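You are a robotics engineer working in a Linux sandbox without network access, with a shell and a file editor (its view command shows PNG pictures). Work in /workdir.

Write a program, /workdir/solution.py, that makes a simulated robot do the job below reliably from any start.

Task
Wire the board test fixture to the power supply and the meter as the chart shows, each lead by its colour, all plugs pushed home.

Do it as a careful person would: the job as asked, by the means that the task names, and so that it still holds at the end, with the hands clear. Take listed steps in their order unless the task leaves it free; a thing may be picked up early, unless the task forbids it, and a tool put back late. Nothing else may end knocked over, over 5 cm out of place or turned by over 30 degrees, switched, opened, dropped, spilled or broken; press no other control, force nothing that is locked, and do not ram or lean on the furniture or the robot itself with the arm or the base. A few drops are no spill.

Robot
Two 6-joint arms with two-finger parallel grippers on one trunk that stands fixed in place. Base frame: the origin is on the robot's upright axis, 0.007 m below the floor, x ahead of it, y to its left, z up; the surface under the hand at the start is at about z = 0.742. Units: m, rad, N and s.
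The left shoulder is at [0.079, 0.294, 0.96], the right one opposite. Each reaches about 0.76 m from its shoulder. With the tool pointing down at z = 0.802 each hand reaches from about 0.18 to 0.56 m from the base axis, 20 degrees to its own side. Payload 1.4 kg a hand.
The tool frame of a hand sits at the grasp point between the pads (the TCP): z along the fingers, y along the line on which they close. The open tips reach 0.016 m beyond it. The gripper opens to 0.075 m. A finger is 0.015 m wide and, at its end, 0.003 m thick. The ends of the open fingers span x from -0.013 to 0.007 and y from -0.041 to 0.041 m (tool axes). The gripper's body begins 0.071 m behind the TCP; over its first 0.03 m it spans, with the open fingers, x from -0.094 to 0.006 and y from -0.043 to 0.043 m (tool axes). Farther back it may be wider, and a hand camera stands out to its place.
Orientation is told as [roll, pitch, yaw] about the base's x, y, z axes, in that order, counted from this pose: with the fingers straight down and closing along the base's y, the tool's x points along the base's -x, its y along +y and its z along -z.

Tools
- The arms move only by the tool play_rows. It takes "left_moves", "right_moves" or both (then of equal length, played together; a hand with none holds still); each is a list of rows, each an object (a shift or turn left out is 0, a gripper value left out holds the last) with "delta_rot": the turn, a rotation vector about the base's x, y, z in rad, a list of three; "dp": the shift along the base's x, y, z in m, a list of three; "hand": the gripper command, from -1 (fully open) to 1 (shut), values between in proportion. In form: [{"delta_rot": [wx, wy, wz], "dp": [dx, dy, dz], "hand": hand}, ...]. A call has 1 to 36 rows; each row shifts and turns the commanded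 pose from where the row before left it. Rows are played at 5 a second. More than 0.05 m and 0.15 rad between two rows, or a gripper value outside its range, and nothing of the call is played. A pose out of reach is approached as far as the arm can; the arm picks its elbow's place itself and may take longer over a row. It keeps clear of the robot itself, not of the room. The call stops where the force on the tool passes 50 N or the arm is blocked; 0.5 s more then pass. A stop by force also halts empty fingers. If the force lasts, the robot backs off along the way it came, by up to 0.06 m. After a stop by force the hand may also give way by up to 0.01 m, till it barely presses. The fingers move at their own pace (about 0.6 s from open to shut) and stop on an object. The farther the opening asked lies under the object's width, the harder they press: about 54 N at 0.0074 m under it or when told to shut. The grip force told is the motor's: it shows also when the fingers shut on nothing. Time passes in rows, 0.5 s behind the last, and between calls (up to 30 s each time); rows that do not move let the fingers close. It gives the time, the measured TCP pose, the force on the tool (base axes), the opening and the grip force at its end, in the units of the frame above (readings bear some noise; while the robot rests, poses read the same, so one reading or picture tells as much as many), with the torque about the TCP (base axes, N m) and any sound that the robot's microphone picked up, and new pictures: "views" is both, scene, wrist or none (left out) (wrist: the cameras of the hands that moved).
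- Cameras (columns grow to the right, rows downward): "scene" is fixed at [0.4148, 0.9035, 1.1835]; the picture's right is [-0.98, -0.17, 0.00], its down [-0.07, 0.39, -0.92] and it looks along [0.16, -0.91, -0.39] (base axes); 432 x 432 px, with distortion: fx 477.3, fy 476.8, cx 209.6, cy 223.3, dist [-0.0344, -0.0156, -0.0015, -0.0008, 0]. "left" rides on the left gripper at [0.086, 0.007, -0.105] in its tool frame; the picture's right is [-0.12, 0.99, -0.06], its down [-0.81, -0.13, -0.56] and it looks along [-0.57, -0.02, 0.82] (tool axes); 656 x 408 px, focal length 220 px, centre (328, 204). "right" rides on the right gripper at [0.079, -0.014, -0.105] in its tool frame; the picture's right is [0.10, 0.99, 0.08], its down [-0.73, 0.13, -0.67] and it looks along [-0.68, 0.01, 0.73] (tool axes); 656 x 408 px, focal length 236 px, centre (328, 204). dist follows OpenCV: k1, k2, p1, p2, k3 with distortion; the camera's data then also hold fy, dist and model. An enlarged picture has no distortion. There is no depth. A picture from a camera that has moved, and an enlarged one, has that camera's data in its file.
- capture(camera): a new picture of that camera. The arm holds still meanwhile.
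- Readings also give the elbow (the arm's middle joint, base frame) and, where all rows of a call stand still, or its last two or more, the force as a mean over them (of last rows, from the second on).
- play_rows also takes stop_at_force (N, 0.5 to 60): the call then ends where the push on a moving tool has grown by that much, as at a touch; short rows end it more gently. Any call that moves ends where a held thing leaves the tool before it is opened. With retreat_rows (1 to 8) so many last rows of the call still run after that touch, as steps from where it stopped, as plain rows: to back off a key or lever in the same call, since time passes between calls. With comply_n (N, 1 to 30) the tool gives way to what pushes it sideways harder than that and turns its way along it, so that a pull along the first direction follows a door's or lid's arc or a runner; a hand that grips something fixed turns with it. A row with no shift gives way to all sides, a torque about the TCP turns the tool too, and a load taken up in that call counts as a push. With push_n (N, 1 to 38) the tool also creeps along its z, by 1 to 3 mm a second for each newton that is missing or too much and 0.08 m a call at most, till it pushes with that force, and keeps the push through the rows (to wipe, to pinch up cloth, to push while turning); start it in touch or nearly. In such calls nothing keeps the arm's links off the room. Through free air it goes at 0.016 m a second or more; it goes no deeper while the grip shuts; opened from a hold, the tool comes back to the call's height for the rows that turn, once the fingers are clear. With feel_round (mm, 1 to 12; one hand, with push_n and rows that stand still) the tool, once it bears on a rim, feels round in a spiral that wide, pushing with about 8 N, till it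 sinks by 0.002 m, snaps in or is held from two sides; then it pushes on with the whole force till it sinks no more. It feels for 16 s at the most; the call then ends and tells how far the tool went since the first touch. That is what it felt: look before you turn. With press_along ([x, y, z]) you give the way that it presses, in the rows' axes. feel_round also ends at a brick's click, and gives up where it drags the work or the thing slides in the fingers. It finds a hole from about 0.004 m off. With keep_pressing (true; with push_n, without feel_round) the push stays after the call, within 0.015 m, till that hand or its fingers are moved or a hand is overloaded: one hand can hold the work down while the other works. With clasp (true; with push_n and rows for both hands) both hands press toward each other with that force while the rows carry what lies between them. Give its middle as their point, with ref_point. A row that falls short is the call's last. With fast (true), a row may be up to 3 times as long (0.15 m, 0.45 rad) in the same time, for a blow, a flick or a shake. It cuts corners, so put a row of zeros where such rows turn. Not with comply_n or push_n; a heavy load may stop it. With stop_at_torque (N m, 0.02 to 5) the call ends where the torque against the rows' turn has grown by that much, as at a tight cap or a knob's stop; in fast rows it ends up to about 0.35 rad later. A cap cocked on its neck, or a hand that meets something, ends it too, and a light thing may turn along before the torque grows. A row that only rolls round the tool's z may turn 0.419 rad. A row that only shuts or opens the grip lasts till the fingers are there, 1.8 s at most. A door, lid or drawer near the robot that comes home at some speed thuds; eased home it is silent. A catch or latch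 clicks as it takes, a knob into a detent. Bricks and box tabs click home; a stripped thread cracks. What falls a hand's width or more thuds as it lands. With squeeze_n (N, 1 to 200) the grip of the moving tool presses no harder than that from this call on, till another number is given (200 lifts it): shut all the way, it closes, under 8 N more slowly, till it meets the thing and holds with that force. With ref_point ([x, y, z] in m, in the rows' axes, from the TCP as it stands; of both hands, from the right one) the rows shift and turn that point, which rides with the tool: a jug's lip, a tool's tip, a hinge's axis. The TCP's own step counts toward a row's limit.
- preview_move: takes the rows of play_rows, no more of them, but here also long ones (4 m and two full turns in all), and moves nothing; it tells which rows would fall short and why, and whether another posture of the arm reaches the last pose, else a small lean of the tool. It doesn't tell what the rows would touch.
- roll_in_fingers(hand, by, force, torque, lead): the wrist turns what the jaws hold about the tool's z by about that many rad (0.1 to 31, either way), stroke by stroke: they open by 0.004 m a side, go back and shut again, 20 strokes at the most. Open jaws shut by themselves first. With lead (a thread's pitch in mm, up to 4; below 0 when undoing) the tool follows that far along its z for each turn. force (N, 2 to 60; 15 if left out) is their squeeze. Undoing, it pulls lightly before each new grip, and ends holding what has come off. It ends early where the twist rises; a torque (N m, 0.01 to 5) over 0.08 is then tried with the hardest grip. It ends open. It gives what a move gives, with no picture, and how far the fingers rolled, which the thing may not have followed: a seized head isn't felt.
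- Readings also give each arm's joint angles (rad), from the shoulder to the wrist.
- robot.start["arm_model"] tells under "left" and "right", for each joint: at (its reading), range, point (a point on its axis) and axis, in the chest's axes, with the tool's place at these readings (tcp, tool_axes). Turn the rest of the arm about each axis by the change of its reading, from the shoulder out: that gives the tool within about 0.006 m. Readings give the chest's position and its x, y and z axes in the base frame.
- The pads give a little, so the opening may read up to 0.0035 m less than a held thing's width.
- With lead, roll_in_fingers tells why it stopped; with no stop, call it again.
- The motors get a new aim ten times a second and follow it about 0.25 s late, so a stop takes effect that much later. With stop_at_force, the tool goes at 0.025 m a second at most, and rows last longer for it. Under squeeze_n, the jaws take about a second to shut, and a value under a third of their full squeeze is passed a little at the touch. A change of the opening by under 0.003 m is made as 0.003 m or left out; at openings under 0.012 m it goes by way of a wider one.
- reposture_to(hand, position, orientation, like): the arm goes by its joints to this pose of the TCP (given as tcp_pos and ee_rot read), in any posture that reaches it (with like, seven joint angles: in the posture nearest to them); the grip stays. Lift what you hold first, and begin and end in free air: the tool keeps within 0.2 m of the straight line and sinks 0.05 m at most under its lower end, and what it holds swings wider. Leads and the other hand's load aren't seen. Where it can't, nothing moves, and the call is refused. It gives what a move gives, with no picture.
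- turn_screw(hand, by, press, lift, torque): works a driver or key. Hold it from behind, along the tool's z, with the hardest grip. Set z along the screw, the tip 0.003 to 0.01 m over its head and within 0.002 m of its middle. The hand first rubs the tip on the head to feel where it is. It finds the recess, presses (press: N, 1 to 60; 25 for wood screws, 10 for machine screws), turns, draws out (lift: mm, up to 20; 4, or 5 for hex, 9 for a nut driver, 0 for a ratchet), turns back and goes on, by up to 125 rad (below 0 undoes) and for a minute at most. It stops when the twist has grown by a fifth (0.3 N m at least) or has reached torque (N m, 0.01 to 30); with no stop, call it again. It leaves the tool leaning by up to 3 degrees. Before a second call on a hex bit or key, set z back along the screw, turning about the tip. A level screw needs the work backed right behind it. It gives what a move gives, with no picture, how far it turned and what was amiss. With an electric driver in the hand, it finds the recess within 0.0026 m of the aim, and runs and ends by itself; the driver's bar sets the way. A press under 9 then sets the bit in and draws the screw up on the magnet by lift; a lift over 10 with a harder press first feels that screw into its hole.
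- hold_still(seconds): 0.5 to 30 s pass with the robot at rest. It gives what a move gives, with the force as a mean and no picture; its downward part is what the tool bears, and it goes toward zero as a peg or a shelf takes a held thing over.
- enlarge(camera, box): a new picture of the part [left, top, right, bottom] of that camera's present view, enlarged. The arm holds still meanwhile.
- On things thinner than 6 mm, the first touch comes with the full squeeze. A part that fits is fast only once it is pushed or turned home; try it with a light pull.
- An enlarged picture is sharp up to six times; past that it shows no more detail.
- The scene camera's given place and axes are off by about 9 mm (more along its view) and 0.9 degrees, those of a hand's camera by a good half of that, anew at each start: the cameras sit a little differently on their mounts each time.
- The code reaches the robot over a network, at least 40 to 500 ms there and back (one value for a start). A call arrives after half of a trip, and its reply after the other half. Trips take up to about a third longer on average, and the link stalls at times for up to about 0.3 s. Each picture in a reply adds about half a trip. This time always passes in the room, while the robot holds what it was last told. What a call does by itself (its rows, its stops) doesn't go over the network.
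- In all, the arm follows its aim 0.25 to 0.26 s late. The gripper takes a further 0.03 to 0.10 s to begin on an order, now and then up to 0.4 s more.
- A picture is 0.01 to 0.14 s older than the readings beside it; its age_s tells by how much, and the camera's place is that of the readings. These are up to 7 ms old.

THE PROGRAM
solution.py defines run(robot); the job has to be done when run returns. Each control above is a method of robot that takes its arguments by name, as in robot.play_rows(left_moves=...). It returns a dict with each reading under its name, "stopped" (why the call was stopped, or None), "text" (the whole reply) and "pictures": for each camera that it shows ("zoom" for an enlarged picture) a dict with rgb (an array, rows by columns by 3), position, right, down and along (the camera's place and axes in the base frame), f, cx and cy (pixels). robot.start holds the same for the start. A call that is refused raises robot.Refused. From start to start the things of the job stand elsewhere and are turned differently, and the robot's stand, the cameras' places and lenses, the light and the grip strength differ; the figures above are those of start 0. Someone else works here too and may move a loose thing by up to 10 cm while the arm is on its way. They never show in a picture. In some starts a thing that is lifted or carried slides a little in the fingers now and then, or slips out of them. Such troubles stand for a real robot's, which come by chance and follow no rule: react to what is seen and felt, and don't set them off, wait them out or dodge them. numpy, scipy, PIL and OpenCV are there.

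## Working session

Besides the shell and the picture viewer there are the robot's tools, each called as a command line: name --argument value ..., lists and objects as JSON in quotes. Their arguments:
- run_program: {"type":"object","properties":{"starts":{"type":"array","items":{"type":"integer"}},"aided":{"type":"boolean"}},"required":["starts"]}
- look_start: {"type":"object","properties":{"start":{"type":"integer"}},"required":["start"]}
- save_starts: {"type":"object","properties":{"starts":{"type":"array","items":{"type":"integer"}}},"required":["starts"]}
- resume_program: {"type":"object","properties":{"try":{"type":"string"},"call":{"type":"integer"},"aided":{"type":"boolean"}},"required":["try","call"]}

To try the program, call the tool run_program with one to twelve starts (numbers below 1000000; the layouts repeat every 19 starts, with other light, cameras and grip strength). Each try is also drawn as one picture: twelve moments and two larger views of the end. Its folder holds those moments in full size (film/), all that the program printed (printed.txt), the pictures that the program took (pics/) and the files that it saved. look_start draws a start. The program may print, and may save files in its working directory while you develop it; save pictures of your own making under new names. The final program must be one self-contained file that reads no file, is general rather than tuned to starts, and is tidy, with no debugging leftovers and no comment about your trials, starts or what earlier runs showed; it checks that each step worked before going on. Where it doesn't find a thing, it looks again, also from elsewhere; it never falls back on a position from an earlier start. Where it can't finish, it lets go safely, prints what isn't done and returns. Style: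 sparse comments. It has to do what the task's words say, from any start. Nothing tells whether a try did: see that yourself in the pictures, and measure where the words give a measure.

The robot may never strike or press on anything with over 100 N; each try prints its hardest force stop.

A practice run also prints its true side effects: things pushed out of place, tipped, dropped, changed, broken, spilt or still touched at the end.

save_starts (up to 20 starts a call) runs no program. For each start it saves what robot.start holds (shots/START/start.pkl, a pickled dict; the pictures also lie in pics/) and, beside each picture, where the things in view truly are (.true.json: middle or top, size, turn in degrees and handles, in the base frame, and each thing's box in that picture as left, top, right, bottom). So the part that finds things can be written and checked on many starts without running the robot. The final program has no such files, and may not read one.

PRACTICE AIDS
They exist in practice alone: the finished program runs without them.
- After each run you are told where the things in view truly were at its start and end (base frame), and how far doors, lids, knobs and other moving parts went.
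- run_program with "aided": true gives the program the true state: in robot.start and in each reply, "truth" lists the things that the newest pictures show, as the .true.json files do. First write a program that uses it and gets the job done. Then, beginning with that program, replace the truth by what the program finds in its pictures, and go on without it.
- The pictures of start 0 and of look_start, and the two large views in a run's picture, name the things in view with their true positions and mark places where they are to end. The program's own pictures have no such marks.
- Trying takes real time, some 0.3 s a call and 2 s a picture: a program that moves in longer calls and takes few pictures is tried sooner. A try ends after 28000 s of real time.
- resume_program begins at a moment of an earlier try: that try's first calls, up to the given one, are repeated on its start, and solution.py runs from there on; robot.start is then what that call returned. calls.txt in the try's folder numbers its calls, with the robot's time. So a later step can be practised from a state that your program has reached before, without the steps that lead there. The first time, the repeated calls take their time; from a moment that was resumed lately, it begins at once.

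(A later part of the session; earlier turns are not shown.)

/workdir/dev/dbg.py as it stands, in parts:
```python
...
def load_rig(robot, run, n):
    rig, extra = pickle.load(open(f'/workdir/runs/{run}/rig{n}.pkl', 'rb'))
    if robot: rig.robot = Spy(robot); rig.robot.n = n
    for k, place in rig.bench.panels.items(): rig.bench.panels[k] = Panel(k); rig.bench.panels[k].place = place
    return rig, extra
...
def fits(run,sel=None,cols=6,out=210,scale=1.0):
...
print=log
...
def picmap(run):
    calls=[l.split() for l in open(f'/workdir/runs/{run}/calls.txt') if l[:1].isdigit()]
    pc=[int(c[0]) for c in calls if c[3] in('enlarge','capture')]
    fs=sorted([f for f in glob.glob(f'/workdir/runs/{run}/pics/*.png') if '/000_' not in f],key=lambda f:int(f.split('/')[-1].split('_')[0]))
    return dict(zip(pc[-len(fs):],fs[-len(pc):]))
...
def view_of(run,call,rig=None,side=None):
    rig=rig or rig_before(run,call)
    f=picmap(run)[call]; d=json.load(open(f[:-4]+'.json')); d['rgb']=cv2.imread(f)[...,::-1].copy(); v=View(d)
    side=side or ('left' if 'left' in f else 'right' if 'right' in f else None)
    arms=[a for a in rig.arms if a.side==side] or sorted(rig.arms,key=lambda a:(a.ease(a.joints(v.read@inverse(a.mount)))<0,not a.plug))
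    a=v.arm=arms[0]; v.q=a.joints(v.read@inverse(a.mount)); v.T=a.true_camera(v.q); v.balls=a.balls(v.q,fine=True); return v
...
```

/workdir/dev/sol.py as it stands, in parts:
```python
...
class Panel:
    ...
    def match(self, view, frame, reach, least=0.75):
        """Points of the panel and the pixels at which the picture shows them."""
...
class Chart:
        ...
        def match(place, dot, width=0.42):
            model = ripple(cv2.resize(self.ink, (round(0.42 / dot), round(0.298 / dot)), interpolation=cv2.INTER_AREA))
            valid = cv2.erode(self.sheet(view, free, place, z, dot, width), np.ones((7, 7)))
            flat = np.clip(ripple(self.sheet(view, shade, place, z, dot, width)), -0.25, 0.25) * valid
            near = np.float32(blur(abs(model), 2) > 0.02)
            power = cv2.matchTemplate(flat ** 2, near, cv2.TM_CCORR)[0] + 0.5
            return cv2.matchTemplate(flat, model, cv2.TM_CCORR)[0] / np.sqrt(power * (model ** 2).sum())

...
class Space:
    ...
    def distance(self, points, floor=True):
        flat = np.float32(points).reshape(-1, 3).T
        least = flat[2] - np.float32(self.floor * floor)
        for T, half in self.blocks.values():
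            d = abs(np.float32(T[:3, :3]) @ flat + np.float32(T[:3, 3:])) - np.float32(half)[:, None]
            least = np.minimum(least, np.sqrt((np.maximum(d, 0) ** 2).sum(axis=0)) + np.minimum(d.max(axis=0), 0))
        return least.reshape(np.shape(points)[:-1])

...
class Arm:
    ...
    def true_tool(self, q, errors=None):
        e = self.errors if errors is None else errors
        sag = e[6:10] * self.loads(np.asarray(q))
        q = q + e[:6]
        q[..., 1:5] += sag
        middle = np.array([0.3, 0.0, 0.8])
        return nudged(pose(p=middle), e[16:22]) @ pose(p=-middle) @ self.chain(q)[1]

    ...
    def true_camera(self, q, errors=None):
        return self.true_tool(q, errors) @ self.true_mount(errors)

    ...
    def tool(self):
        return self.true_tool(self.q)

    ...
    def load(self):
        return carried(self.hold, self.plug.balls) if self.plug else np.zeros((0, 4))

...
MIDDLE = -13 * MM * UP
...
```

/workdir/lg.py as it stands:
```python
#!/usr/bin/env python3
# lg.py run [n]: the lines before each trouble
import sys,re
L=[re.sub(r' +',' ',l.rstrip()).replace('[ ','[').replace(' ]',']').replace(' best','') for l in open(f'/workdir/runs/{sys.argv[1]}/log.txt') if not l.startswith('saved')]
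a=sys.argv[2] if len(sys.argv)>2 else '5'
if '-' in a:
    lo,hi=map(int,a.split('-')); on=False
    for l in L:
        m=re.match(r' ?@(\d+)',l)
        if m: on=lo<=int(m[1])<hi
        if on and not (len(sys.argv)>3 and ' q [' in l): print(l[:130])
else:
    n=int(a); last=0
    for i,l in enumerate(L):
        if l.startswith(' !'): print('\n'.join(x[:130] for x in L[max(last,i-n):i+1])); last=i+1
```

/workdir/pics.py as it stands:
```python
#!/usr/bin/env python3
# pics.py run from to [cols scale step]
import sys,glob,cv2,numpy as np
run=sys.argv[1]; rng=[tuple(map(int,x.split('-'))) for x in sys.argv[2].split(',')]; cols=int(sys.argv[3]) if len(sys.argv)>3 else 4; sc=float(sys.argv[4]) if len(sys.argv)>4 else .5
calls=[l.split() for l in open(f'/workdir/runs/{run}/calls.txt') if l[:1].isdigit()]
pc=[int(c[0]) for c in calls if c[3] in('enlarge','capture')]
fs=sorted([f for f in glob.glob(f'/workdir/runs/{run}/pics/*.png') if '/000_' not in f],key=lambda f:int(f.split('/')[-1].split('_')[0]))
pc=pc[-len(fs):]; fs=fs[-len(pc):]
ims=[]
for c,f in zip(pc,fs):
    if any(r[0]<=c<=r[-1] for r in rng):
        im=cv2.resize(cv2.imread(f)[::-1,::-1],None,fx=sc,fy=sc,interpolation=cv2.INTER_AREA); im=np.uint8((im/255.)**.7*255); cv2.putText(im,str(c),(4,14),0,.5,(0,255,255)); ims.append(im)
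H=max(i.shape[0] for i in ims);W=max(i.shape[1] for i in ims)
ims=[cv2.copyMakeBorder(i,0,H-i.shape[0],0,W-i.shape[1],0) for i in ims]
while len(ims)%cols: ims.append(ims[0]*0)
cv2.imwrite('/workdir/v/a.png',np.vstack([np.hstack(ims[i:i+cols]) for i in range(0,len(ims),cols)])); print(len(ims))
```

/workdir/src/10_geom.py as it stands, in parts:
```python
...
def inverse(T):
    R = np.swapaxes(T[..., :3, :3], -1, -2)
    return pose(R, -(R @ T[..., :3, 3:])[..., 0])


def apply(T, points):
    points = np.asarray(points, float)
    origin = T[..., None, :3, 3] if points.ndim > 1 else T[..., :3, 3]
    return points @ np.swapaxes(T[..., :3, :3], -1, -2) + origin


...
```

View /workdir/v/a.png

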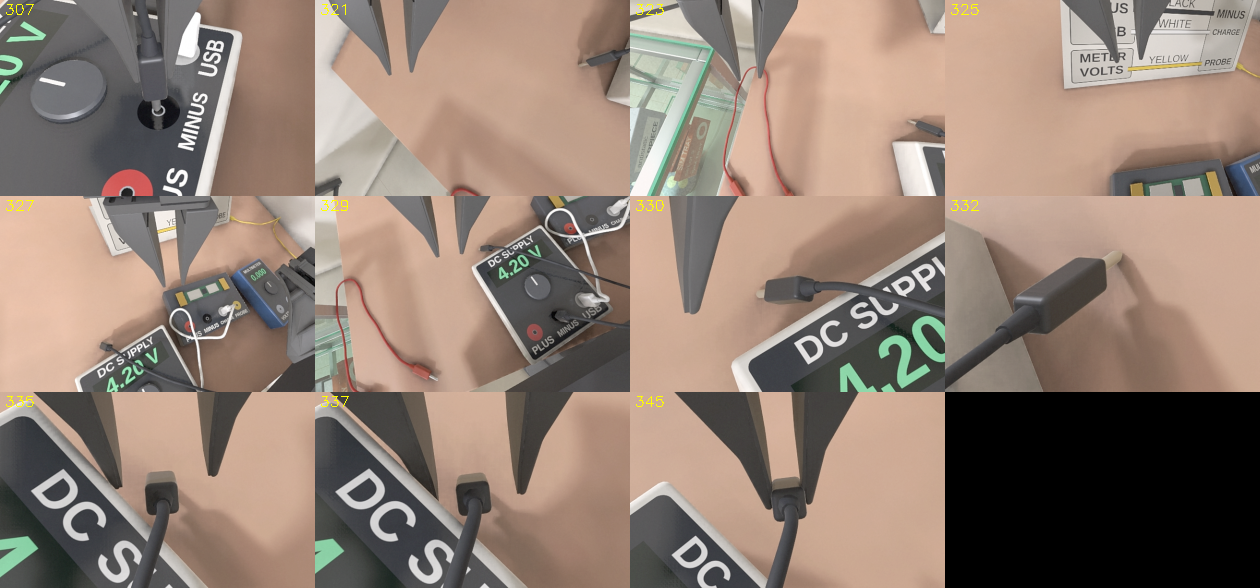

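```bash
cd /workdir; cat src/40_arm.py src/80_plan.py
```

```text
# ---------------------------------------------------------------- arms

UPPER_ARM, FOREARM, WRIST, ELBOW_BEND = 0.264, 0.25227, 0.074, 0.2403
WRIST_TO_TCP = np.array([0.044, 0.0, 0.1663])
STIFFNESS = np.array([80, 80, 80, 10, 10, 10])
# What may be wrong with the readings: joint zeros, sag under gravity, camera mount, shoulder mount.
ERROR_MEAN = np.r_[0, 0, 5, 25, 0, 0, 0.8, 0, 12, 14, [0] * 6, 10, 0, 0, 0, -15, 0] * 1e-3
ERROR_SPREAD = np.r_[15, 15, 15, 35, 35, 35, 1, 2, 4, 4, 4, 4, 4, 6, 6, 6, 12, 12, 10, 15, 15, 8] * 1e-3


class Arm:
    """One arm's kinematics: as its motors tell it, and as calibrated by its camera."""

    def __init__(self, side, start):
        self.side = side
        self.sign = 1 if side == "right" else -1
        model = start["arm_model"][side]
        self.limits = np.delete(model["range"], 2, axis=0)
        self.limits[0, 1] = 1.17  # farther in, the upper arm meets the trunk
        self.shoulder = np.r_[model["point"][0][:2], round(start["chest position"][2], 3)]
        self.errors = ERROR_MEAN.copy()
        self.update(start)
        self.aim, self.rest = self.read, self.q
        self.plug = self.hold = self.end = self.tips = None
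        self.lens = View(start["pictures"][side])
        self.mount = inverse(self.read) @ self.lens.read

    def update(self, reply):
        R = Rotation.from_euler("xyz", reply[self.side + "_ee_rot"]).as_matrix() @ DOWN
        self.read = pose(R, reply[self.side + "_tcp_pos"])
        self.q = self.joints(self.read)
        self.opening = reply[self.side + "_gripper_width"]

    def chain(self, q):
        """Shoulder, elbow, wrist joint and wrist centre, and the tool's pose, for any array of postures."""
        q = np.moveaxis(np.asarray(q, float), -1, 0)
        pitches = np.stack([q[1], q[1] + q[2] - ELBOW_BEND, q[1] + q[2] + q[3]], axis=-1)
        out = turns(2, self.sign * q[0])
        links = np.sin(pitches)[..., None] * out[..., None, :, 0] + np.cos(pitches)[..., None] * UP
        links = np.concatenate([0.02 * out[..., None, :, 0], links * [[UPPER_ARM], [FOREARM], [WRIST]]], axis=-2)
        points = self.shoulder + np.cumsum(links, axis=-2)
        T = np.zeros(q.shape[1:] + (4, 4))
        T[..., :3, :3] = (out @ turns(1, pitches[..., 2]) @ turns(0, self.sign * (q[4] - np.pi / 2))
                          @ turns(2, self.sign * q[5]))
        T[..., :3, 3] = points[..., 3, :] + T[..., :3, :3] @ WRIST_TO_TCP
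        T[..., 3, 3] = 1
        return points, T

    def joints(self, T):
        """The posture for any array of poses as read; NaN where out of reach."""
        w = T[..., :3, 3] - T[..., :3, :3] @ WRIST_TO_TCP - self.shoulder
        swing = np.arctan2(w[..., 1], w[..., 0])
        M = turns(2, -swing) @ T[..., :3, :3]
        pitch = np.arctan2(M[..., 0, 2], M[..., 2, 2]) % (2 * np.pi)
        r = np.hypot(w[..., 0], w[..., 1]) - 0.02 - WRIST * np.sin(pitch)
        z = w[..., 2] - WRIST * np.cos(pitch)
        k = (r * r + z * z - UPPER_ARM ** 2 - FOREARM ** 2) / (2 * UPPER_ARM * FOREARM)
        bend = np.arccos(np.where(abs(k) < 1, k, np.nan))
        lift = np.arctan2(r, z) - np.arctan2(FOREARM * np.sin(bend), UPPER_ARM + FOREARM * k)
        return np.stack([self.sign * swing, lift, bend + ELBOW_BEND, pitch - lift - bend - ELBOW_BEND,
                         np.pi / 2 - self.sign * np.arcsin(np.clip(M[..., 1, 2], -1, 1)),
                         self.sign * np.arctan2(M[..., 1, 0], M[..., 1, 1])], axis=-1)

    def ease(self, q):
        """How far postures are from a joint's limit or a stretched elbow, in rad."""
        room = np.minimum(q - self.limits[:, 0], self.limits[:, 1] - q).min(axis=-1)
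        return np.nan_to_num(np.minimum(room, q[..., 2] - ELBOW_BEND - 0.3), nan=-1)

    @staticmethod
    def loads(q):
        """The torques of the arm's weight on its second to fifth joint."""
        pitch, side = q[..., 1] + q[..., 2] + q[..., 3], q[..., 4] - np.pi / 2
        wrist = (0.94 + 0.62 * np.cos(side)) * np.sin(pitch)
        elbow = wrist + 5.4 * np.sin(q[..., 1] + q[..., 2] - ELBOW_BEND)
        return np.stack([elbow + 8.8 * np.sin(q[..., 1]), elbow, wrist, 0.62 * np.sin(side) * np.cos(pitch)], axis=-1)

    def trembling(self, path, sizes=1.0):
        """A path that swings to and fro by so many times the span within which the joints stick."""
        shoulder, elbow = abs(self.loads(path[-1])[:2])
        sticking = np.array([5.5, 5 + max(shoulder, 7), -5 - 1.3 * max(elbow, 4), 8, -5.5, 8]) * 1e-3
        return path + np.outer(sizes * (-1) ** np.arange(len(path), 0, -1), sticking)

    def true_tool(self, q, errors=None):
        e = self.errors if errors is None else errors
        sag = e[6:10] * self.loads(np.asarray(q))
        q = q + e[:6]
        q[..., 1:5] += sag
        middle = np.array([0.3, 0.0, 0.8])
        return nudged(pose(p=middle), e[16:22]) @ pose(p=-middle) @ self.chain(q)[1]

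    def true_mount(self, errors=None):
        return nudged(self.mount, (self.errors if errors is None else errors)[10:16])

    def true_camera(self, q, errors=None):
        return self.true_tool(q, errors) @ self.true_mount(errors)

    def find_tips(self, views):
        """Note the pixel between the fingertips, which stay dark in all of the camera's pictures."""
        mount, size, reach = self.true_mount(), np.array([56, 24]), 12
        expected = self.lens.project(TIPS, mount)
        corner, model = np.int32(expected) - [28, 8], np.ones(8 * size[::-1], np.float32)
        finger = np.array([(x, y + IDLE / 2, z) for z, back, thick in FINGER[-2:] for x in (back, TIPS[0]) for y in (0, thick)])
        for side in (-1, 1):
            outline = (self.lens.project(finger * [1, side, 1], mount) - corner + 0.5) * 8
            cv2.fillConvexPoly(model, cv2.convexHull(np.int32(outline)), 0)
        image = np.float32(np.log(np.percentile([view.grey for view in views], 75, axis=0) + 40))
        (x0, y0), (x1, y1) = corner - reach, corner + size + reach
        score, at = summit(cv2.matchTemplate(image[y0:y1, x0:x1], cv2.resize(model, size, interpolation=cv2.INTER_AREA),
                                             cv2.TM_CCOEFF_NORMED))
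        self.tips = expected + at - reach if score > 0.8 else None

    def solve(self, T):
        """The postures that truly put the tool at these poses."""
        read = T
        for _ in range(4):
            read = read @ np.linalg.inv(self.true_tool(np.nan_to_num(self.joints(read)))) @ T
        q = self.joints(read)
        miss = abs(self.true_tool(np.nan_to_num(q)) - T).max(axis=(-1, -2))
        return np.where(miss[..., None] < 0.002, q, np.nan)

    @property
    def tool(self):
        return self.true_tool(self.q)

    @property
    def load(self):
        return carried(self.hold, self.plug.balls) if self.plug else np.zeros((0, 4))

    def hand(self, opening, fine=False):
        """Balls that fill the hand, in the tool's frame: camera, stalk, palm and fingers."""
        camera = apply(self.mount, [0, 0, -0.02])
        finger = FINGER_BALLS[fine] + [0, opening / 2, 0, 0]
        stalk = strung(camera, np.array([-0.044, 0, camera[2]]), (0.2, 0.35, 0.5, 0.65), 6 * MM)
        return np.vstack([np.r_[camera, 19 * MM], stalk, PALM, finger, finger * [1, -1, 1, 1]])

    def links(self, q):
        """Balls that fill the upper arm, the forearm and the wrist."""
        shoulder, elbow, wrist, centre = np.moveaxis(self.chain(q)[0], -2, 0)
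        motor = centre + np.cross(rz(self.sign * q[..., 0])[..., 1], unit(wrist - centre))
        return np.concatenate([strung(shoulder, elbow, (0.45, 0.63, 0.81, 1.0), 0.045),
                               strung(elbow, wrist, (0.2, 0.4, 0.6, 0.8, 1.0), 0.042),
                               strung(centre, motor, (0.045, 0.07), 0.037)], axis=-2)

    def leeway(self, q):
        """How far the robot's controller, which goes by the motors, takes the hand to be from the body."""
        hand = self.hand(0.025)
        balls = carried(self.chain(q)[1], np.vstack([hand, strung(hand[0, :3], PALM[13, :3], (0.3, 0.6), 9 * MM)]))
        return (BODY.distance(balls[..., :3]) - np.maximum(balls[..., 3] * 0.75 + 15 * MM, balls[..., 3] + 8 * MM)).min(axis=-1)

    def winding(self, q, point):
        """How far the joints' aims must lead a posture for a point of the tool to press down with one newton."""
        heights = apply(self.chain(q + np.eye(7, 6) * 1e-4)[1], point)[:, 2]
        return (heights[6] - heights[:6]) / 1e-4 / STIFFNESS

    def balls(self, q=None, opening=None, fine=False):
        q = self.q if q is None else q
        hand = self.hand(self.opening if opening is None else opening, fine)
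        return np.concatenate([carried(self.true_tool(q), hand), self.links(q)], axis=-2)
# ---------------------------------------------------------------- choosing grips

PAD = np.array([(x, z) for z in range(-10, 17) for x in np.linspace(z - 21, 6, 20)]) * MM
# How far behind the front face a grip's cover ends: two hands fit on the body with a gap between them.
COVER = {"front": 9.5 * MM, "rear": 13.5 * MM}
OTHER_END = {"front": "rear", "rear": "front"}
ROLLS = np.arange(4) * 90 * DEG
STANDOFF = 50 * MM
GAPE, CORD_GAPE = 18 * MM, 32 * MM


def hold_for(end, angle, roll, cover=None, depth=None):
    """A plug's pose in the tool's frame, its axis turned by the angle from the fingers' toward the camera."""
    along, across = np.array([np.sin(angle), np.cos(angle)]), np.array([np.cos(angle), -np.sin(angle)])
    w = PAD @ across
    middle = 10 * MM * across[1] if depth is None else w.min() + depth if angle > 0 else w.max() - depth
    band = PAD[abs(w - middle) < 7 * MM] @ along
    x, z = along * ((band.max() if end == "rear" else band.min()) + (cover or COVER[end])) + across * middle
    return pose(ry(angle) @ rz(roll), (x, 0, z))


def cover_of(arm):
    x, y, z = apply(inverse(arm.hold), np.insert(PAD, 1, arm.hold[1, 3], axis=1)).T
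    band = z[np.hypot(x, y) < np.hypot(x, y).min() + 7 * MM]
    return -(band.max() if arm.end == "rear" else band.min())


def contact(plug, hold):
    """The area of a pad that lies on the plug's body, in square mm."""
    x, y, z = np.moveaxis(apply(inverse(hold), np.insert(PAD, 1, 0, axis=1)), -1, 0)
    breadth = plug.size[:2].sum() - span(plug, hold)
    on = (np.hypot(x, y) < breadth / 2 - MM) & (z < -MM) & (z > MM - plug.size[2])
    return on @ (27 - PAD[:, 1] / MM) / 20


def span(plug, hold):
    """The plug's size between the pads."""
    return plug.size[int(abs(hold[1, 1]) > abs(hold[1, 0]))]


def fingertips(tools, opening):
    return apply(tools, [(x * MM, y * (opening + 5 * MM), 16 * MM) for x in (-5, 6) for y in (-0.5, 0.5)])


def backed(hold, end, distance):
    """Where the plug is in the tool's frame when the open hand has drawn back from it and from its cord."""
    way = UP + hold[:3, 2] * (1 if end == "rear" else -1)
    return shifted(hold, distance * unit([1, 0, 0.6] if end == "rear" and hold[2, 2] > 0.7 else way))


def raised(tool, height):
    return shifted(tool, height * unit(2 * UP - tool[:3, 2]))


def squared(hold):
    """The hold once the pads have centred the plug and rolled it flat against them."""
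    roll = np.round(np.arctan2(hold[1, 0], hold[1, 1]) / ROLLS[1]) * ROLLS[1]
    return pose(ry(np.arctan2(hold[0, 2], hold[2, 2])) @ rz(roll), hold[:3, 3] * [1, 0, 1])


def wound_up(arm, q, hold):
    """The postures that the arm is told to take as it pushes a plug in."""
    return q + np.outer([0, 8, 16, 24, 32], arm.winding(q, hold[:3, 3]))


def insertion(rig, arm, plug, hold):
    """The cost and the pose in its socket of the best way to push a plug in with this hold, or None."""
    home = plug.T if plug.standing else rig.bench.seat(plug)
    seats = home @ pose(rz(np.arange(0, 360, 360 if plug.standing else 10 if plug.kind == "banana" else 180) * DEG))
    tools = seats @ inverse(hold)
    low, high = arm.solve(np.array([tools, shifted(tools, 0.04 * UP)]))
    ease = np.minimum(arm.ease(low), arm.ease(high))
    eyes = apply(tools, arm.mount[:3, 3])
    costs = (0.08 / np.clip(ease, 0.01, 0.4) + 0.2 * unit(eyes - home[:3, 3]) @ rig.bench.seat(plug)[:3, 1]
             + 0.3 * abs(low[:, 4] - np.pi / 2) + 0.5 * rig.space.hides(home[:3, 3] + 2 * MM * UP, eyes))
    # The cord leaves the fingers on the camera's side, and winds under the plug if it has to go the other way.
    costs += 0.5 * np.maximum(0.2 - tools[:, :2, 0] @ unit((plug.mate.T - home)[:2, 3]), 0)
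    costs += sum(0.8 * np.exp(-2 * length(tools[:, :3, 0] - side) ** 2) for side in plug.setbacks)
    for i in sorted(np.flatnonzero(ease > 0.06), key=lambda i: costs[i]):
        wound = wound_up(arm, low[i], hold)
        strain = length((wound[-1] - low[i])[3:])
        if (strain < 0.5 and arm.ease(wound).min() > 0.03 and arm.leeway(wound).min() > 4 * MM
                and rig.fits(arm, low[i], span(plug, hold) + 8 * MM) and rig.room(arm, high[i], 0.02) > 8 * MM):
            return costs[i] + strain + 9 * strain ** 2, seats[i]
    return None


def sweep(arm, plug, hold, end):
    """A hand's balls in the plug's frame as it opens and draws back, the wider the farther they are from the plug."""
    balls = np.array([carried(inverse(backed(hold, end, back * STANDOFF)), arm.hand(span(plug, hold) + wider * GAPE, True))
                      for back, wider in ((0, 0), (0, 1), (0.25, 1), (0.6, 1), (1, 1))])
    balls[..., 3] += 0.07 * np.maximum(length(balls[..., :3] + 0.01 * UP) - 0.02, 0)
    return balls


def compatible(a, b):
    return all(min(apart(a[0], j), apart(i, b[0])) > MM for i, j in zip(a, b))


def rear_grips(rig, arm, plug):
    """Cost, angle and roll of the grips with which an arm can push a plug in."""
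    return [(way[0], angle, roll + half) for angle in np.array([6, 14, 22, 30, 38]) * DEG for roll in ROLLS[:2]
            for way in [insertion(rig, arm, plug, hold_for("rear", angle, roll))] if way for half in (0, np.pi)]


def front_grips(rig, arm, plug):
    """Cost, angle and roll of the grips from which an arm can pass a plug on to be pushed in."""
    kinds = ((0.6, 100), (0.6, 135), (0.55, 180), (0.5, -160), (0.5, -135), (0.55, -105))
    return [(cost + plan[0], angle * DEG, roll + half) for cost, angle in kinds for roll in ROLLS[:2]
            for plan in [meeting(rig, arm, plug, hold_for("front", angle * DEG, roll), "rear")] if plan for half in (0, np.pi)]


def meeting(rig, giver, plug, given, end, cover=None, rounds=3):
    """How the other hand can take that end of a plug: the grip's cost, both postures and the hold, or None."""
    taker, random, loops = rig.other(giver), rig.random, rig.bench.loops()
    giving = sweep(giver, plug, given, OTHER_END[end])
    grips = [(cost, hold, backed(hold, end, STANDOFF)) for cost, angle, roll in plug.grips[taker, end]
             for hold in [hold_for(end, angle, roll, cover)] if compatible(giving, sweep(taker, plug, hold, end))]
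    if not grips:
        return None
    grip_costs, holds, waits = map(np.array, zip(*grips))
    goal = rig.bench.seat(plug)[:2, 3]
    way = (plug.mate.T[:2, 3] - 0.15 * rig.bench.row()[:2, 1] if plug.mate.standing else plug.T[:2, 3]) - goal
    near = np.r_[goal + way * min(0.9, 0.24 / (length(way) + MM)), rig.bench.z + 0.11 + 0.07 * plug.mate.standing]

    def rough_costs(poses, kinds):
        places, tools = poses[:, :3, 3], poses @ inverse(holds)[kinds]
        q = np.array([giver.joints(poses @ inverse(given)), taker.joints(tools)])
        ease, q = np.array([giver.ease(q[0]), taker.ease(q[1])]), np.nan_to_num(q)
        effort = 0.1 / np.clip(ease, 0.05, 0.6) - 10 * np.minimum(ease, 0) + 0.15 * np.maximum(Arm.loads(q)[..., 0] - 12, 0)
        from_above = unit(apply(tools, taker.mount[:3, 3]) - places)[:, 2]
        return (8 * length(places - near) + 0.15 * length(q[0] - giver.q) + 0.4 * np.maximum(-poses[:, 2, 2], 0)
                + 2.5 * grip_costs[kinds] - 0.4 * from_above + effort.sum(axis=0))

    def postures(poses, kinds):
        return (giver.solve(poses @ inverse(np.array([[given], [backed(given, OTHER_END[end], STANDOFF)]]))),
                taker.solve(poses @ inverse(np.array([holds[kinds], waits[kinds]]))))

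    def lack_of_room(poses, kinds):
        (a, b), places = postures(poses, kinds), poses[:, :3, 3]
        spare = [plug.slack(poses), rig.bench.inside(places) - 0.07, rig.space.distance(places) - 0.05,
                 apart(carried(poses, plug.balls), loops) - 0.01]
        for arm, q, others in ((giver, a, taker.links(np.nan_to_num(b[0]))), (taker, b, giver.links(np.nan_to_num(a[0])))):
            spare += [*0.1 * (arm.ease(q) - 0.14), *rig.room(arm, np.nan_to_num(q), 0.03, others=others) - ROOM,
                      *apart(arm.balls(np.nan_to_num(q)), loops)]
        return np.maximum(np.negative(spare), 0).sum(axis=0)

    count, draw = 3000 * rounds, random.uniform
    places = np.c_[near[:2] + random.normal(0, 0.11, (count, 2)), rig.bench.z + draw(0.07, 0.28, count)]
    R = attitude(heading(places - giver.shoulder) + draw(-2.4, 2.4, count), draw(-1.4, 1.7, count), draw(-1.4, 1.4, count))
    poses = pose(R @ given[:3, :3], places)
    poses = np.repeat(poses[(giver.ease(giver.joints(poses @ inverse(given))) > 0.1) & (plug.slack(poses) > 0)], 6, axis=0)
    kinds, best = random.integers(len(grips), size=len(poses)), []
    for _ in range(rounds if len(poses) else 0):
        costs = rough_costs(poses, kinds)
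        chosen = np.argsort(costs + random.normal(0, 0.5, len(costs)))[:80]
        lack = lack_of_room(poses[chosen], kinds[chosen])
        best += zip(costs[chosen] + 40 * lack + 0.5 * (lack > 0), lack, poses[chosen], kinds[chosen])
        best.sort(key=lambda option: option[0])
        poses, kinds = (np.repeat(column, 80, axis=0) for column in list(zip(*best[:12]))[2:])
        twists = Rotation.from_rotvec(random.normal(0, 0.18, (len(poses), 3))).as_matrix()
        poses = pose(twists @ poses[:, :3, :3], poses[:, :3, 3] + random.normal(0, 0.02, (len(poses), 3)))
        kinds = np.where(random.random(len(kinds)) < 0.6, kinds, random.integers(len(grips), size=len(kinds)))
    for _, lack, T, kind in best:
        if not lack:
            a, b = postures(T[None], [kind])
            return grip_costs[kind] + 2 * length(T[:3, 3] - near), a[0, 0], b[1, 0], holds[kind]
    return None


def litter(bench, plug, views):
    """Points at which the views show something beside a lying plug, or another lead above it."""
    middle, taken, free = apply(plug.T, MIDDLE), False, False
    balls = carried(plug.T, plug.balls * [1, 1, 1, 1.35])
    for view in views:
        own = plug.fit([view], plug.T, spreads(2, 1))[0]
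        view.T = shifted(view.T, middle - apply(own, MIDDLE))
        points, bare, maps = colour_maps(bench, view, middle, 0.036)
        bare &= ~screened(view.eye, points, balls)
        taken |= bare & (sum(maps.values()) > 0.5)
        free |= bare & (sum(maps.values()) < 0.3)
    found = [points[taken & ~free]]
    for height in np.arange(10, 60, 3) * MM if len(views) > 1 else ():
        taken = True
        for view in views:
            points, bare, maps = colour_maps(bench, view, middle, 0.036, height)
            others = np.array([maps[colour] > 0.5 for colour in maps if colour != plug.colour])
            taken &= others & bare & ~screened(view.eye, 2 * points - view.eye, balls[-1:])
        found.append(points[taken.any(axis=0)])
    return np.vstack(found)


def hindrance(rig, arm, plug, tools):
    """The cost of grips whose camera is hidden from the plug, that crowd the leads in place, or that have been tried."""
    eyes, loops = apply(tools, arm.mount[:3, 3]), rig.bench.loops()
    costs = -12 * np.minimum(apart(carried(tools, arm.hand(0)[:21]), loops), 0)
    for point in apply(plug.T, ENDS):
        costs += 0.8 * rig.space.hides(point, eyes - 0.015 * UP) + 0.2 * screened(point, eyes, loops * [1, 1, 1, 0.5])
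    for tool in plug.approaches:
        costs += 0.7 * np.exp(-(length(eyes - apply(tool, arm.mount[:3, 3])) / 0.07) ** 2)
    return costs


def ways_to_grip(rig, plug, things, skew):
    """Cost, arm, end, hold and opening of grips on a lying plug, with the hand turned off square by the skew."""
    ground = min(rig.bench.ground(apply(plug.T, MIDDLE)), apply(plug.T, plug.parts[0])[:, 2].min())
    for end, roll, lean in itertools.product(COVER, ROLLS, np.arange(-24, 25, 12) * DEG):
        depth = plug.size[int(abs(np.sin(roll)) > 0.5)] / 2
        holds = np.array([hold_for(end, a, roll, None, depth if abs(np.sin(a)) > 0.7 else None)
                          for a in np.arange(-175, 180, 10) * DEG])
        pivot, width = pose(p=apply(plug.T, -(5 if end == "front" else 20) * MM * UP)), span(plug, holds[0])
        tools = pivot @ pose(rz(skew)) @ inverse(pivot) @ plug.T @ inverse(holds @ pose(rz(lean)))
        holds, tools = holds[tools[:, 2, 2] < -0.5], tools[tools[:, 2, 2] < -0.5]
        slight = np.array([max(1 - contact(plug, hold) / (12 * (depth / MM - 1)), 0) for hold in holds])
        for arm, (gape, narrow) in itertools.product(rig.arms, ((16, 0), (10, 0.2), (6, 0.5))) if len(holds) else ():
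            opening = width + gape * MM + 0.015 * abs(skew)
            lift = np.maximum(ground - fingertips(tools, opening)[..., 2].min(axis=1) - MM, 0)
            x, y, z = np.moveaxis(apply(inverse(tools), things), -1, 0)
            crowd = ((x < 8 * MM) & (x > z - 23 * MM) & (abs(y) < opening / 2 + 4 * MM)).sum(axis=1)
            ease = arm.ease(arm.joints(tools))
            costs = (narrow + 0.3 * np.sqrt(crowd) + 1.5 * abs(lean) + 5 * abs(skew) + 200 * lift + 5 * slight ** 2
                     + 0.06 / np.clip(ease, 0.01, 0.4) + 1.5 * (1 + tools[:, 2, 2]) + hindrance(rig, arm, plug, tools))
            for i in np.flatnonzero((ease > 0.06) & (lift < 3 * MM) & (slight < 0.6)):
                yield costs[i], arm, end, inverse(shifted(tools[i], lift[i] * UP)) @ plug.T, opening


def choose_grip(rig, plug, views, whim):
    """The arm, end, hold and opening with which to pick a plug up, or None; whim is how much chance has a say."""
    things, dead_end = litter(rig.bench, plug, views), 5.0
    options = [option for skew in (0, 10, -10, 22, -22) for option in ways_to_grip(rig, plug, things, skew * DEG)]
    onward = {(rig.other(arm), OTHER_END[end]): min(grips, default=[dead_end])[0] for (arm, end), grips in plug.grips.items()}
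    hopes = [cost + onward[arm, end] + rig.random.normal(0, whim) for cost, arm, end, _, _ in options]
    best, least, tried = None, np.inf, set()
    for i in np.argsort(hopes):
        _, arm, end, hold, opening = options[i]
        if hopes[i] > least - 0.1 or len(tried) > 14:
            break
        key, tool = (arm, end, (squared(hold)[:3, :3].round(1) + 0).tobytes()), plug.T @ inverse(hold)
        if key in tried or rig.space.clearance(carried(tool, arm.hand(opening)[:21])) < 0:
            continue
        q = arm.solve(np.array([raised(tool, height) for height in (4 * MM, 0.04)]))
        if arm.ease(q).min() > 0.06 and rig.fits(arm, q[0], opening) and rig.room(arm, q[1], opening) > 4 * MM:
            tried.add(key)
            plan = meeting(rig, arm, plug, squared(hold), OTHER_END[end])
            total = hopes[i] - onward[arm, end] + (plan[0] if plan else dead_end)
            if total < least:
                best, least = options[i][1:], total
    return best
```

```bash
cd /workdir; cat > /tmp/a.py <<'E'
from dbg import *
run='055_start67'
rig,_=load_rig(None,run,318)
a=rig.arms[0]
print(a.tool, a.true_camera(a.q)[:3,3], rig.arms[1].tool[:3,3])
for c in picmap(run):
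    if 285<c<326:
        v=view_of(run,c,rig); print(c,v.arm.side,v.eye,v.arm.true_tool(v.q)[:3,3],v.arm.true_tool(v.q)[:3,2])
for p in rig.bench.plugs: print(p,p.T[:3,3],p.standing)
E
cd dev; python3 - < /tmp/a.py; cd ..; ./pics.py 055_start67 268-306 4 .48; ls runs/055_start67/film
```

```text
[[-0.3917  0.9182  0.0597  0.2856]
 [ 0.9149  0.3955 -0.081   0.1932]
 [-0.098   0.0229 -0.9949  0.8845]
 [ 0.      0.      0.      1.    ]] [0.2446 0.283  0.9818] [ 0.2144 -0.0078  0.8692]
291 left [0.2384 0.2926 0.9126] [0.2752 0.1969 0.8194] [ 0.0486 -0.1285 -0.9905]
297 left [0.2385 0.2922 0.9968] [0.273  0.1992 0.9001] [ 0.0219 -0.1015 -0.9946]
298 left [0.2385 0.2922 0.9968] [0.273  0.1992 0.9001] [ 0.022  -0.1016 -0.9946]
300 left [0.2373 0.2937 0.9199] [0.2738 0.199  0.8255] [ 0.0477 -0.1169 -0.992 ]
302 right [ 0.1434 -0.082   0.9709] [ 0.2143 -0.0076  0.8689] [-0.152   0.6075 -0.7796]
307 left [0.2374 0.2858 0.9195] [0.275  0.1966 0.8204] [ 0.0204 -0.0766 -0.9969]
321 left [0.4205 0.3174 1.0325] [0.5044 0.3262 0.9225] [ 0.1741  0.5907 -0.7879]
323 left [0.3036 0.4355 1.0213] [0.3583 0.4711 0.8991] [-0.2514  0.0594 -0.9661]
325 left [0.3823 0.1406 1.0513] [0.4683 0.1035 0.9492] [-0.0231 -0.2883 -0.9573]
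white lead to fixture CHARGE [ 0.3072 -0.0065  0.7574] True
white lead to supply USB [0.2728 0.1565 0.7773] True
black lead to supply MINUS [0.2732 0.1983 0.7773] True
black lead to fixture MINUS [0.4598 0.3386 0.736 ] False
yellow lead to fixture PROBE [ 0.291  -0.4006  0.731 ] False
yellow lead to meter VOLTS [ 0.291  -0.4006  0.731 ] False
red lead to supply PLUS [0.4258 0.4785 0.7308] False
red lead to fixture PLUS [0.4258 0.4785 0.7308] False
12
00_0s.png
01_47s.png
02_100s.png
03_166s.png
04_233s.png
05_328s.png
06_413s.png
07_573s.png
08_789s.png
09_974s.png
10_1145s.png
11_1338s.png
```

View /workdir/v/a.png

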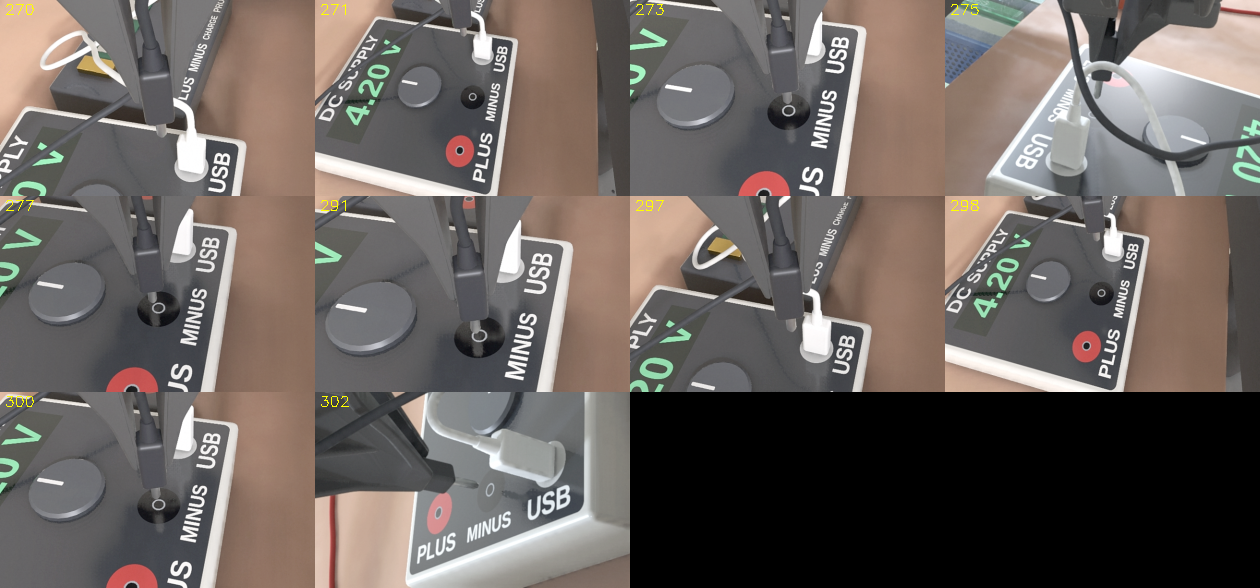

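```bash
cd /workdir; cat > /tmp/b.py <<'E'
import re,glob,collections,numpy as np
N=collections.Counter(); B=collections.defaultdict(list)
for d in sorted(glob.glob('/workdir/runs/05[0-5]_*')+glob.glob('/workdir/runs/04[5-9]_*')):
    try: L=open(d+'/times.txt').readlines()
    except: continue
    for l in L:
        m=re.match(r'(\d+) play_rows .* sim \S+ (\S+) ([lr])(\*?) (\d+) \[(.*)\]',l)
        if m and not m[4]:
            lag=np.array(m[6].split(),int); k=m[2].replace('_run_code>','')
            N[k]+=1
            if np.hypot(lag[3],lag[4])>36: B[k].append(f"{d[-11:-8]}/{d[-2:]}:{m[1]}({int(np.hypot(lag[3],lag[4]))})")
for k in N:
    if B[k]: print(k,N[k],len(B[k]),' '.join(B[k][-14:]))
E
python3 /tmp/b.py
```

```text
overlook>face>travel 592 27 046/52:1126(37) 046/52:1132(43) 046/52:1136(40) 046/52:1168(40) 046/52:1170(54) 046/52:1181(49) 046/52:1191(41) 046/52:1193(36) 046/52:1204(65) 046/52:1208(56) 052/53:154(40) 055/65:416(47) 055/71:861(36) 055/71:894(53)
recognise>face>travel 301 8 046/52:909(42) 046/52:1094(43) 046/52:1173(44) 052/53:163(37) 052/66:230(44) 055/71:274(42) 055/71:933(37) 055/71:990(45)
find>travel 58 5 046/52:1003(41) 046/52:1152(44) 046/52:1175(72) 046/52:1177(72) 046/52:1179(72)
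grasp>glide 514 3 046/50:61(50) 046/50:67(52) 055/61:263(39)
grasp>settle>glide 365 7 046/50:64(40) 046/50:65(51) 046/50:66(66) 054/55:367(43) 054/55:368(46) 055/57:853(36) 055/57:854(40)
grasp>grip 190 1 046/50:68(44)
hand_over>travel 303 14 046/51:638(37) 046/52:306(40) 046/52:379(47) 052/53:396(37) 052/53:477(37) 052/55:314(43) 052/66:783(45) 055/58:441(46) 055/58:868(60) 055/61:453(40) 055/62:645(57) 055/70:588(40) 055/71:599(49) 055/71:676(53)
hand_over>glide 886 9 046/50:556(39) 046/52:381(43) 046/52:383(41) 055/57:75(37) 055/58:437(53) 055/58:443(51) 055/58:870(37) 055/71:782(41) 055/79:480(38)
hand_over>settle>glide 527 13 046/51:91(47) 046/51:92(54) 046/51:93(57) 046/52:387(41) 046/52:388(43) 046/52:389(48) 055/57:81(38) 055/57:83(37) 055/58:874(36) 055/58:875(38) 055/58:876(39) 055/58:877(45) 055/58:878(46)
hand_over>grip 587 7 046/50:397(36) 046/51:94(60) 046/51:95(42) 046/52:390(49) 055/57:84(37) 055/58:436(51) 055/58:879(37)
triangulate>face>travel 248 3 055/57:316(37) 055/65:529(41) 055/74:298(36)
drive_home>withdraw>glide 200 1 055/67:318(65)
let_go>withdraw>glide 197 3 046/52:1167(36) 055/64:1154(39) 055/67:319(52)
hand_over>make_way>travel 30 1 055/57:87(55)
let_go>grip 41 2 046/52:1051(46) 046/52:1166(38)
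overlook>make_way>travel 34 1 046/52:922(38)
haul>travel 18 1 046/52:1210(44)
haul>glide 18 2 046/52:1211(45) 055/64:1142(41)
haul>grip 18 1 046/52:1212(37)
examine>face>travel 717 14 046/50:726(39) 046/52:955(46) 052/55:799(37) 052/55:801(50) 052/55:805(41) 052/55:807(43) 052/55:819(47) 052/55:1111(63) 055/57:1092(36) 055/64:734(38) 055/64:1174(43) 055/64:1178(60) 055/64:1182(67) 055/64:1188(67)
push_again>grasp>travel 36 1 052/55:824(39)
park>travel 34 1 055/64:1190(37)
push_again>pull_out>press 6 6 054/55:373(44) 054/55:375(80) 054/55:377(132) 055/62:323(42) 055/62:325(92) 055/62:327(150)
```

```bash
cd /workdir; ./pics.py 055_start71 142-289 6 .32; ./lg.py 055_start71 90-289 x | cut -c1-100 | tail -22;  cat > /tmp/a.py <<'E'
from dbg import *
run='055_start71'
for n in (142,181,244,258,289):
    rig,_=load_rig(None,run,n); print(n,rig.bench.plugs[1].T[:3,3],rig.bench.plugs[1].T[:3,2])
print({k:p.place for k,p in rig.bench.panels.items()}, rig.bench.z, rig.bench.table[1:], inverse(rig.bench.table[0])[:2])
E
cd dev; python3 - < /tmp/a.py
```

```text
78
@142 t302 w>sUSB
 ! 181 white lead to supply USB: no hand can get at the plug
@181 t416 w>sUSB
 grip 0.0
 ! 244 white lead to supply USB: the fingers did not close on the plug
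@244 t596 w>sUSB
 ! 258 white lead to supply USB: neither the plug nor its cord can be got at
@258 t632 w>sUSB
 grip 0.0
 ! 289 white lead to supply USB: the fingers did not close on the plug
142 [ 0.4844 -0.3353  0.7505] [-0.7211  0.6926  0.0186]
181 [0.7108 0.1463 0.7462] [-0.1054  0.9933 -0.0481]
244 [ 0.7711 -0.2351  0.7527] [-0.05   -0.9747  0.2177]
258 [ 0.781  -0.2409  0.7478] [ 0.1174 -0.9911  0.0623]
289 [0.722  0.0811 0.7506] [ 0.3419 -0.9138 -0.2195]
{'supply': array([ 0.5444,  0.1894, -1.606 ]), 'fixture': array([ 0.5383,  0.0017, -1.3743]), 'meter': array([ 0.5936, -0.1676, -1.0892])} 0.7404823136223329 (array([-0.484, -0.242]), array([0.508, 0.35 ])) [[ 0.0132  0.9999  0.      0.5588]
 [-0.9999  0.0132  0.      0.0078]]
```

View /workdir/v/a.png

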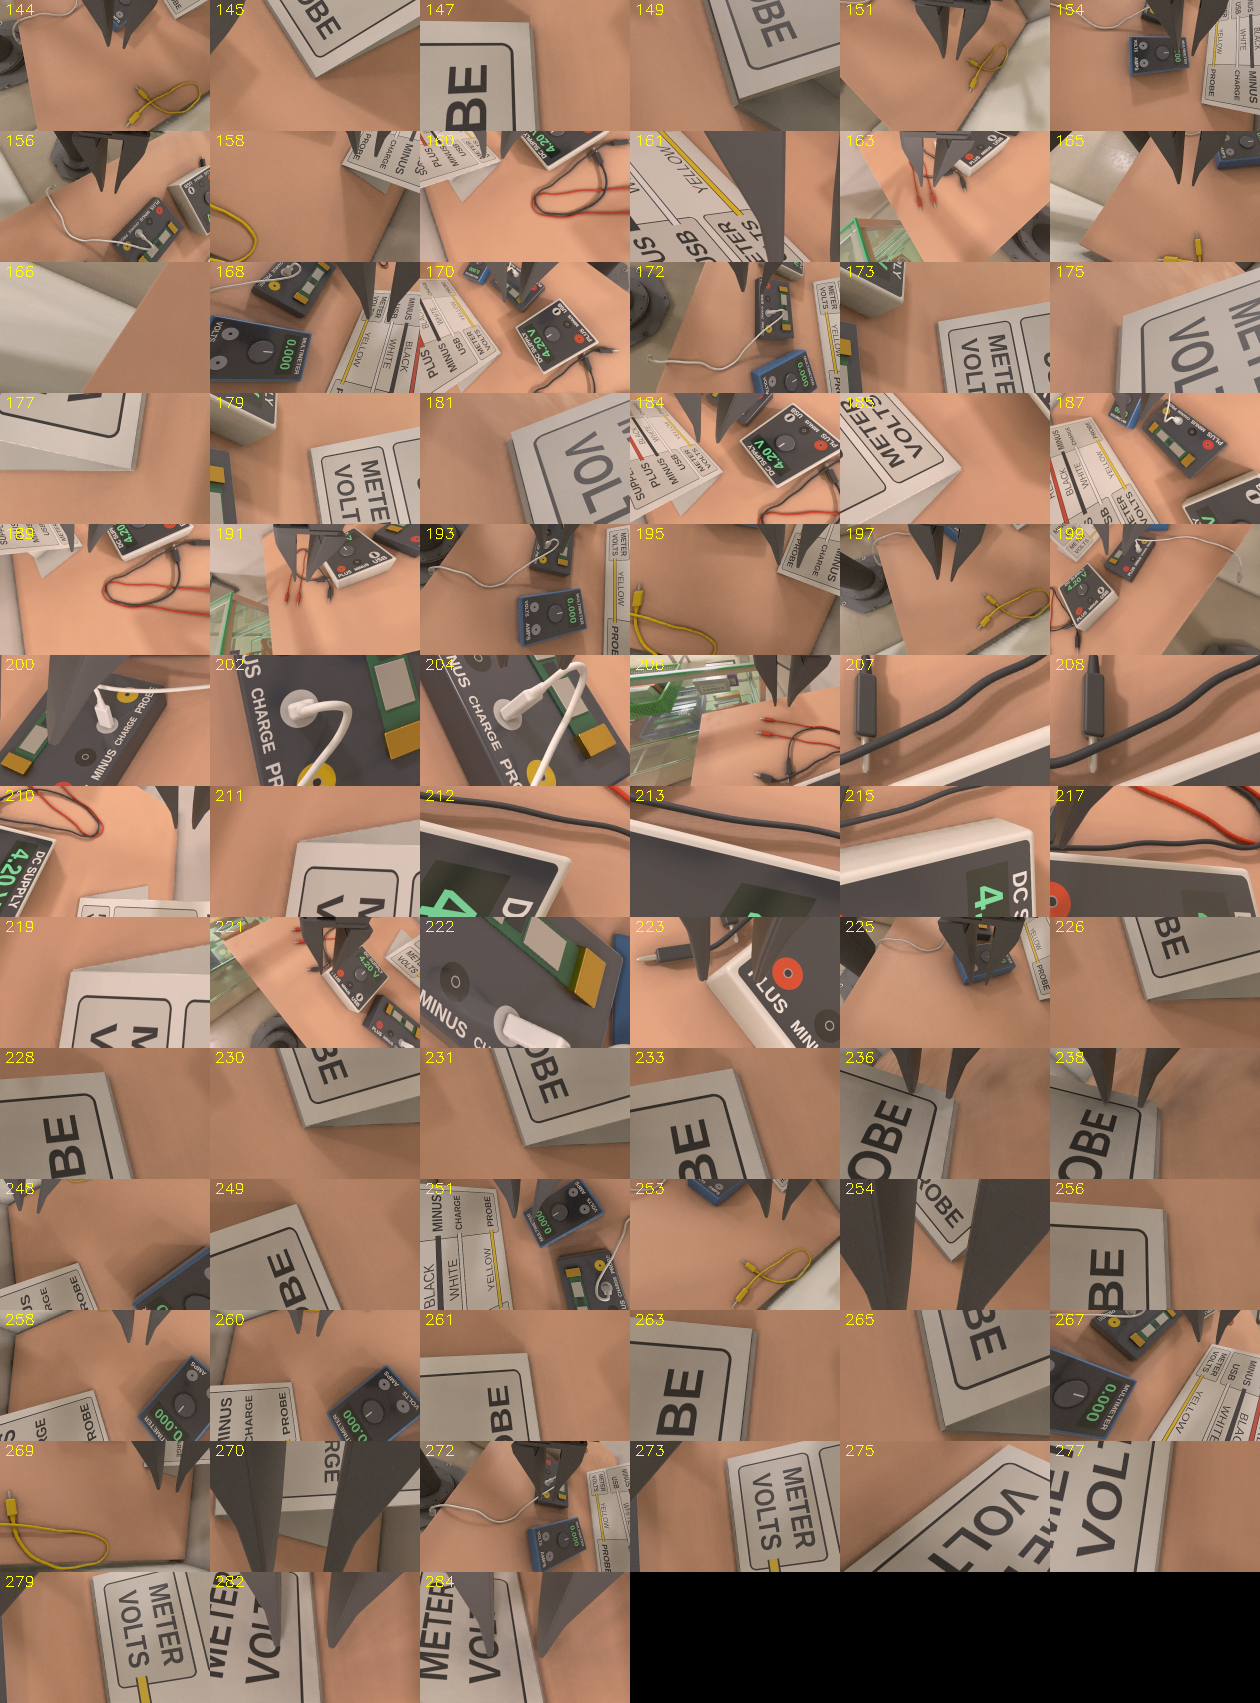

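```bash
cd /workdir; grep -n "examine black" runs/055_start64/log.txt | sed 's/  */ /g' | cut -c1-100;  cat > /tmp/a.py <<'E'
from dbg import *
import re
run='055_start71'
for n in (181,244,258,289):
    rig,_=load_rig(None,run,n); p=apply(rig.bench.plugs[1].T,MIDDLE); print(n,rig.space.distance(p,floor=False))
rows=[r for r in pickle.load(open('/tmp/ex.pkl','rb')) if r[0]=='64' and r[3]==('fixture','MINUS')]
fits('055_start64',[r[1] for r in rows],6,200)
E
cd dev; python3 - < /tmp/a.py
```

```text
332: 158 examine black d [ 0.1 -0. 0.1] [ 0. -0.1 -1.3] q [0.56 0.47 0.32]
334: 159 examine black d [ 0. 0.2 -0.5] [-0.2 -0.4 -2.2] q [0.65 0.78 0.26]
336: 160 examine black d [0. 0.1 0.2] [ 0.1 -0.1 3.4] q [0.66 0.63 0.41]
338: 161 examine black d [ 0. -0. -0.1] [ 0.3 0.1 -5.4] q [0.47 0.37 0.33]
340: 162 examine black d [ 0.1 0.1 -0.2] [-0.4 -0.2 -1.4] q [0.86 0.84 0.15]
354: 169 examine black d [-0. 0. 0.2] [-0.5 0.3 -1.7] q [0.57 0.52 0.38]
356: 170 examine black d [0.1 0.1 0.4] [-1.4 -0.4 -4.6] q [0.68 0.7 0.5 ]
398: 186 examine black d [ 0.1 0. -0.2] [-0.5 -0.4 -0.2] q [0.42 0.43 0.32]
400: 187 examine black d [-0. 0.2 -0.5] [-0.1 0. -4.8] q [0.52 0.62 0.29]
402: 188 examine black d [-0. 0. 0.4] [0.2 0.1 2.7] q [0.57 0.65 0.32]
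404: 189 examine black d [ 0.1 -0. -0.2] [-0.3 0.4 -3.1] q [0.56 0.25 0.36]
418: 196 examine black d [-0.2 -0.1 0.9] [ 0.2 -1.4 20.7] q [0.6 0.05 0.44]
420: 197 examine black d [-0. 0. -0.] [ -0.8 -0.4 -17. ] q [0.63 0.68 0.38]
422: 198 examine black d [ 0. -0.1 -0. ] [ 0.3 -0.2 -12.6] q [0.64 0.46 0.4 ]
473: 221 examine black d [ 0.2 0. -0. ] [-0.6 0.1 0.6] q [0.31 0.36 0.26]
475: 222 examine black d [ 0. 0.2 -0.4] [-0. -0.3 -1.4] q [0.46 0.81 0.21]
477: 223 examine black d [-0. -0.1 0.3] [ 0.6 -0.4 7.7] q [0.42 0.64 0.33]
479: 224 examine black d [ 0. -0. 0.1] [-0.2 0. 0.3] q [0.52 0.46 0.49]
493: 231 examine black d [ 0.1 0. -0. ] [-0.5 0.5 -3.9] q [0.63 0.52 0.32]
495: 232 examine black d [0. 0.1 0.1] [-0.6 -0.2 -5.4] q [0.59 0.74 0.49]
681: 384 examine black d [0.1 0. 0. ] [-0.5 -0.7 4.4] q [0.58 0.45 0.37]
683: 385 examine black d [ 0. 0.1 -0.3] [-0.5 -1. -1.8] q [0.47 0.66 0.38]
685: 386 examine black d [-0. -0. 0.4] [ 0.3 -0.3 1.9] q [0.66 0.54 0.45]
181 0.006569218
244 0.0064569823
258 -0.0007937439
289 0.0109038465
```

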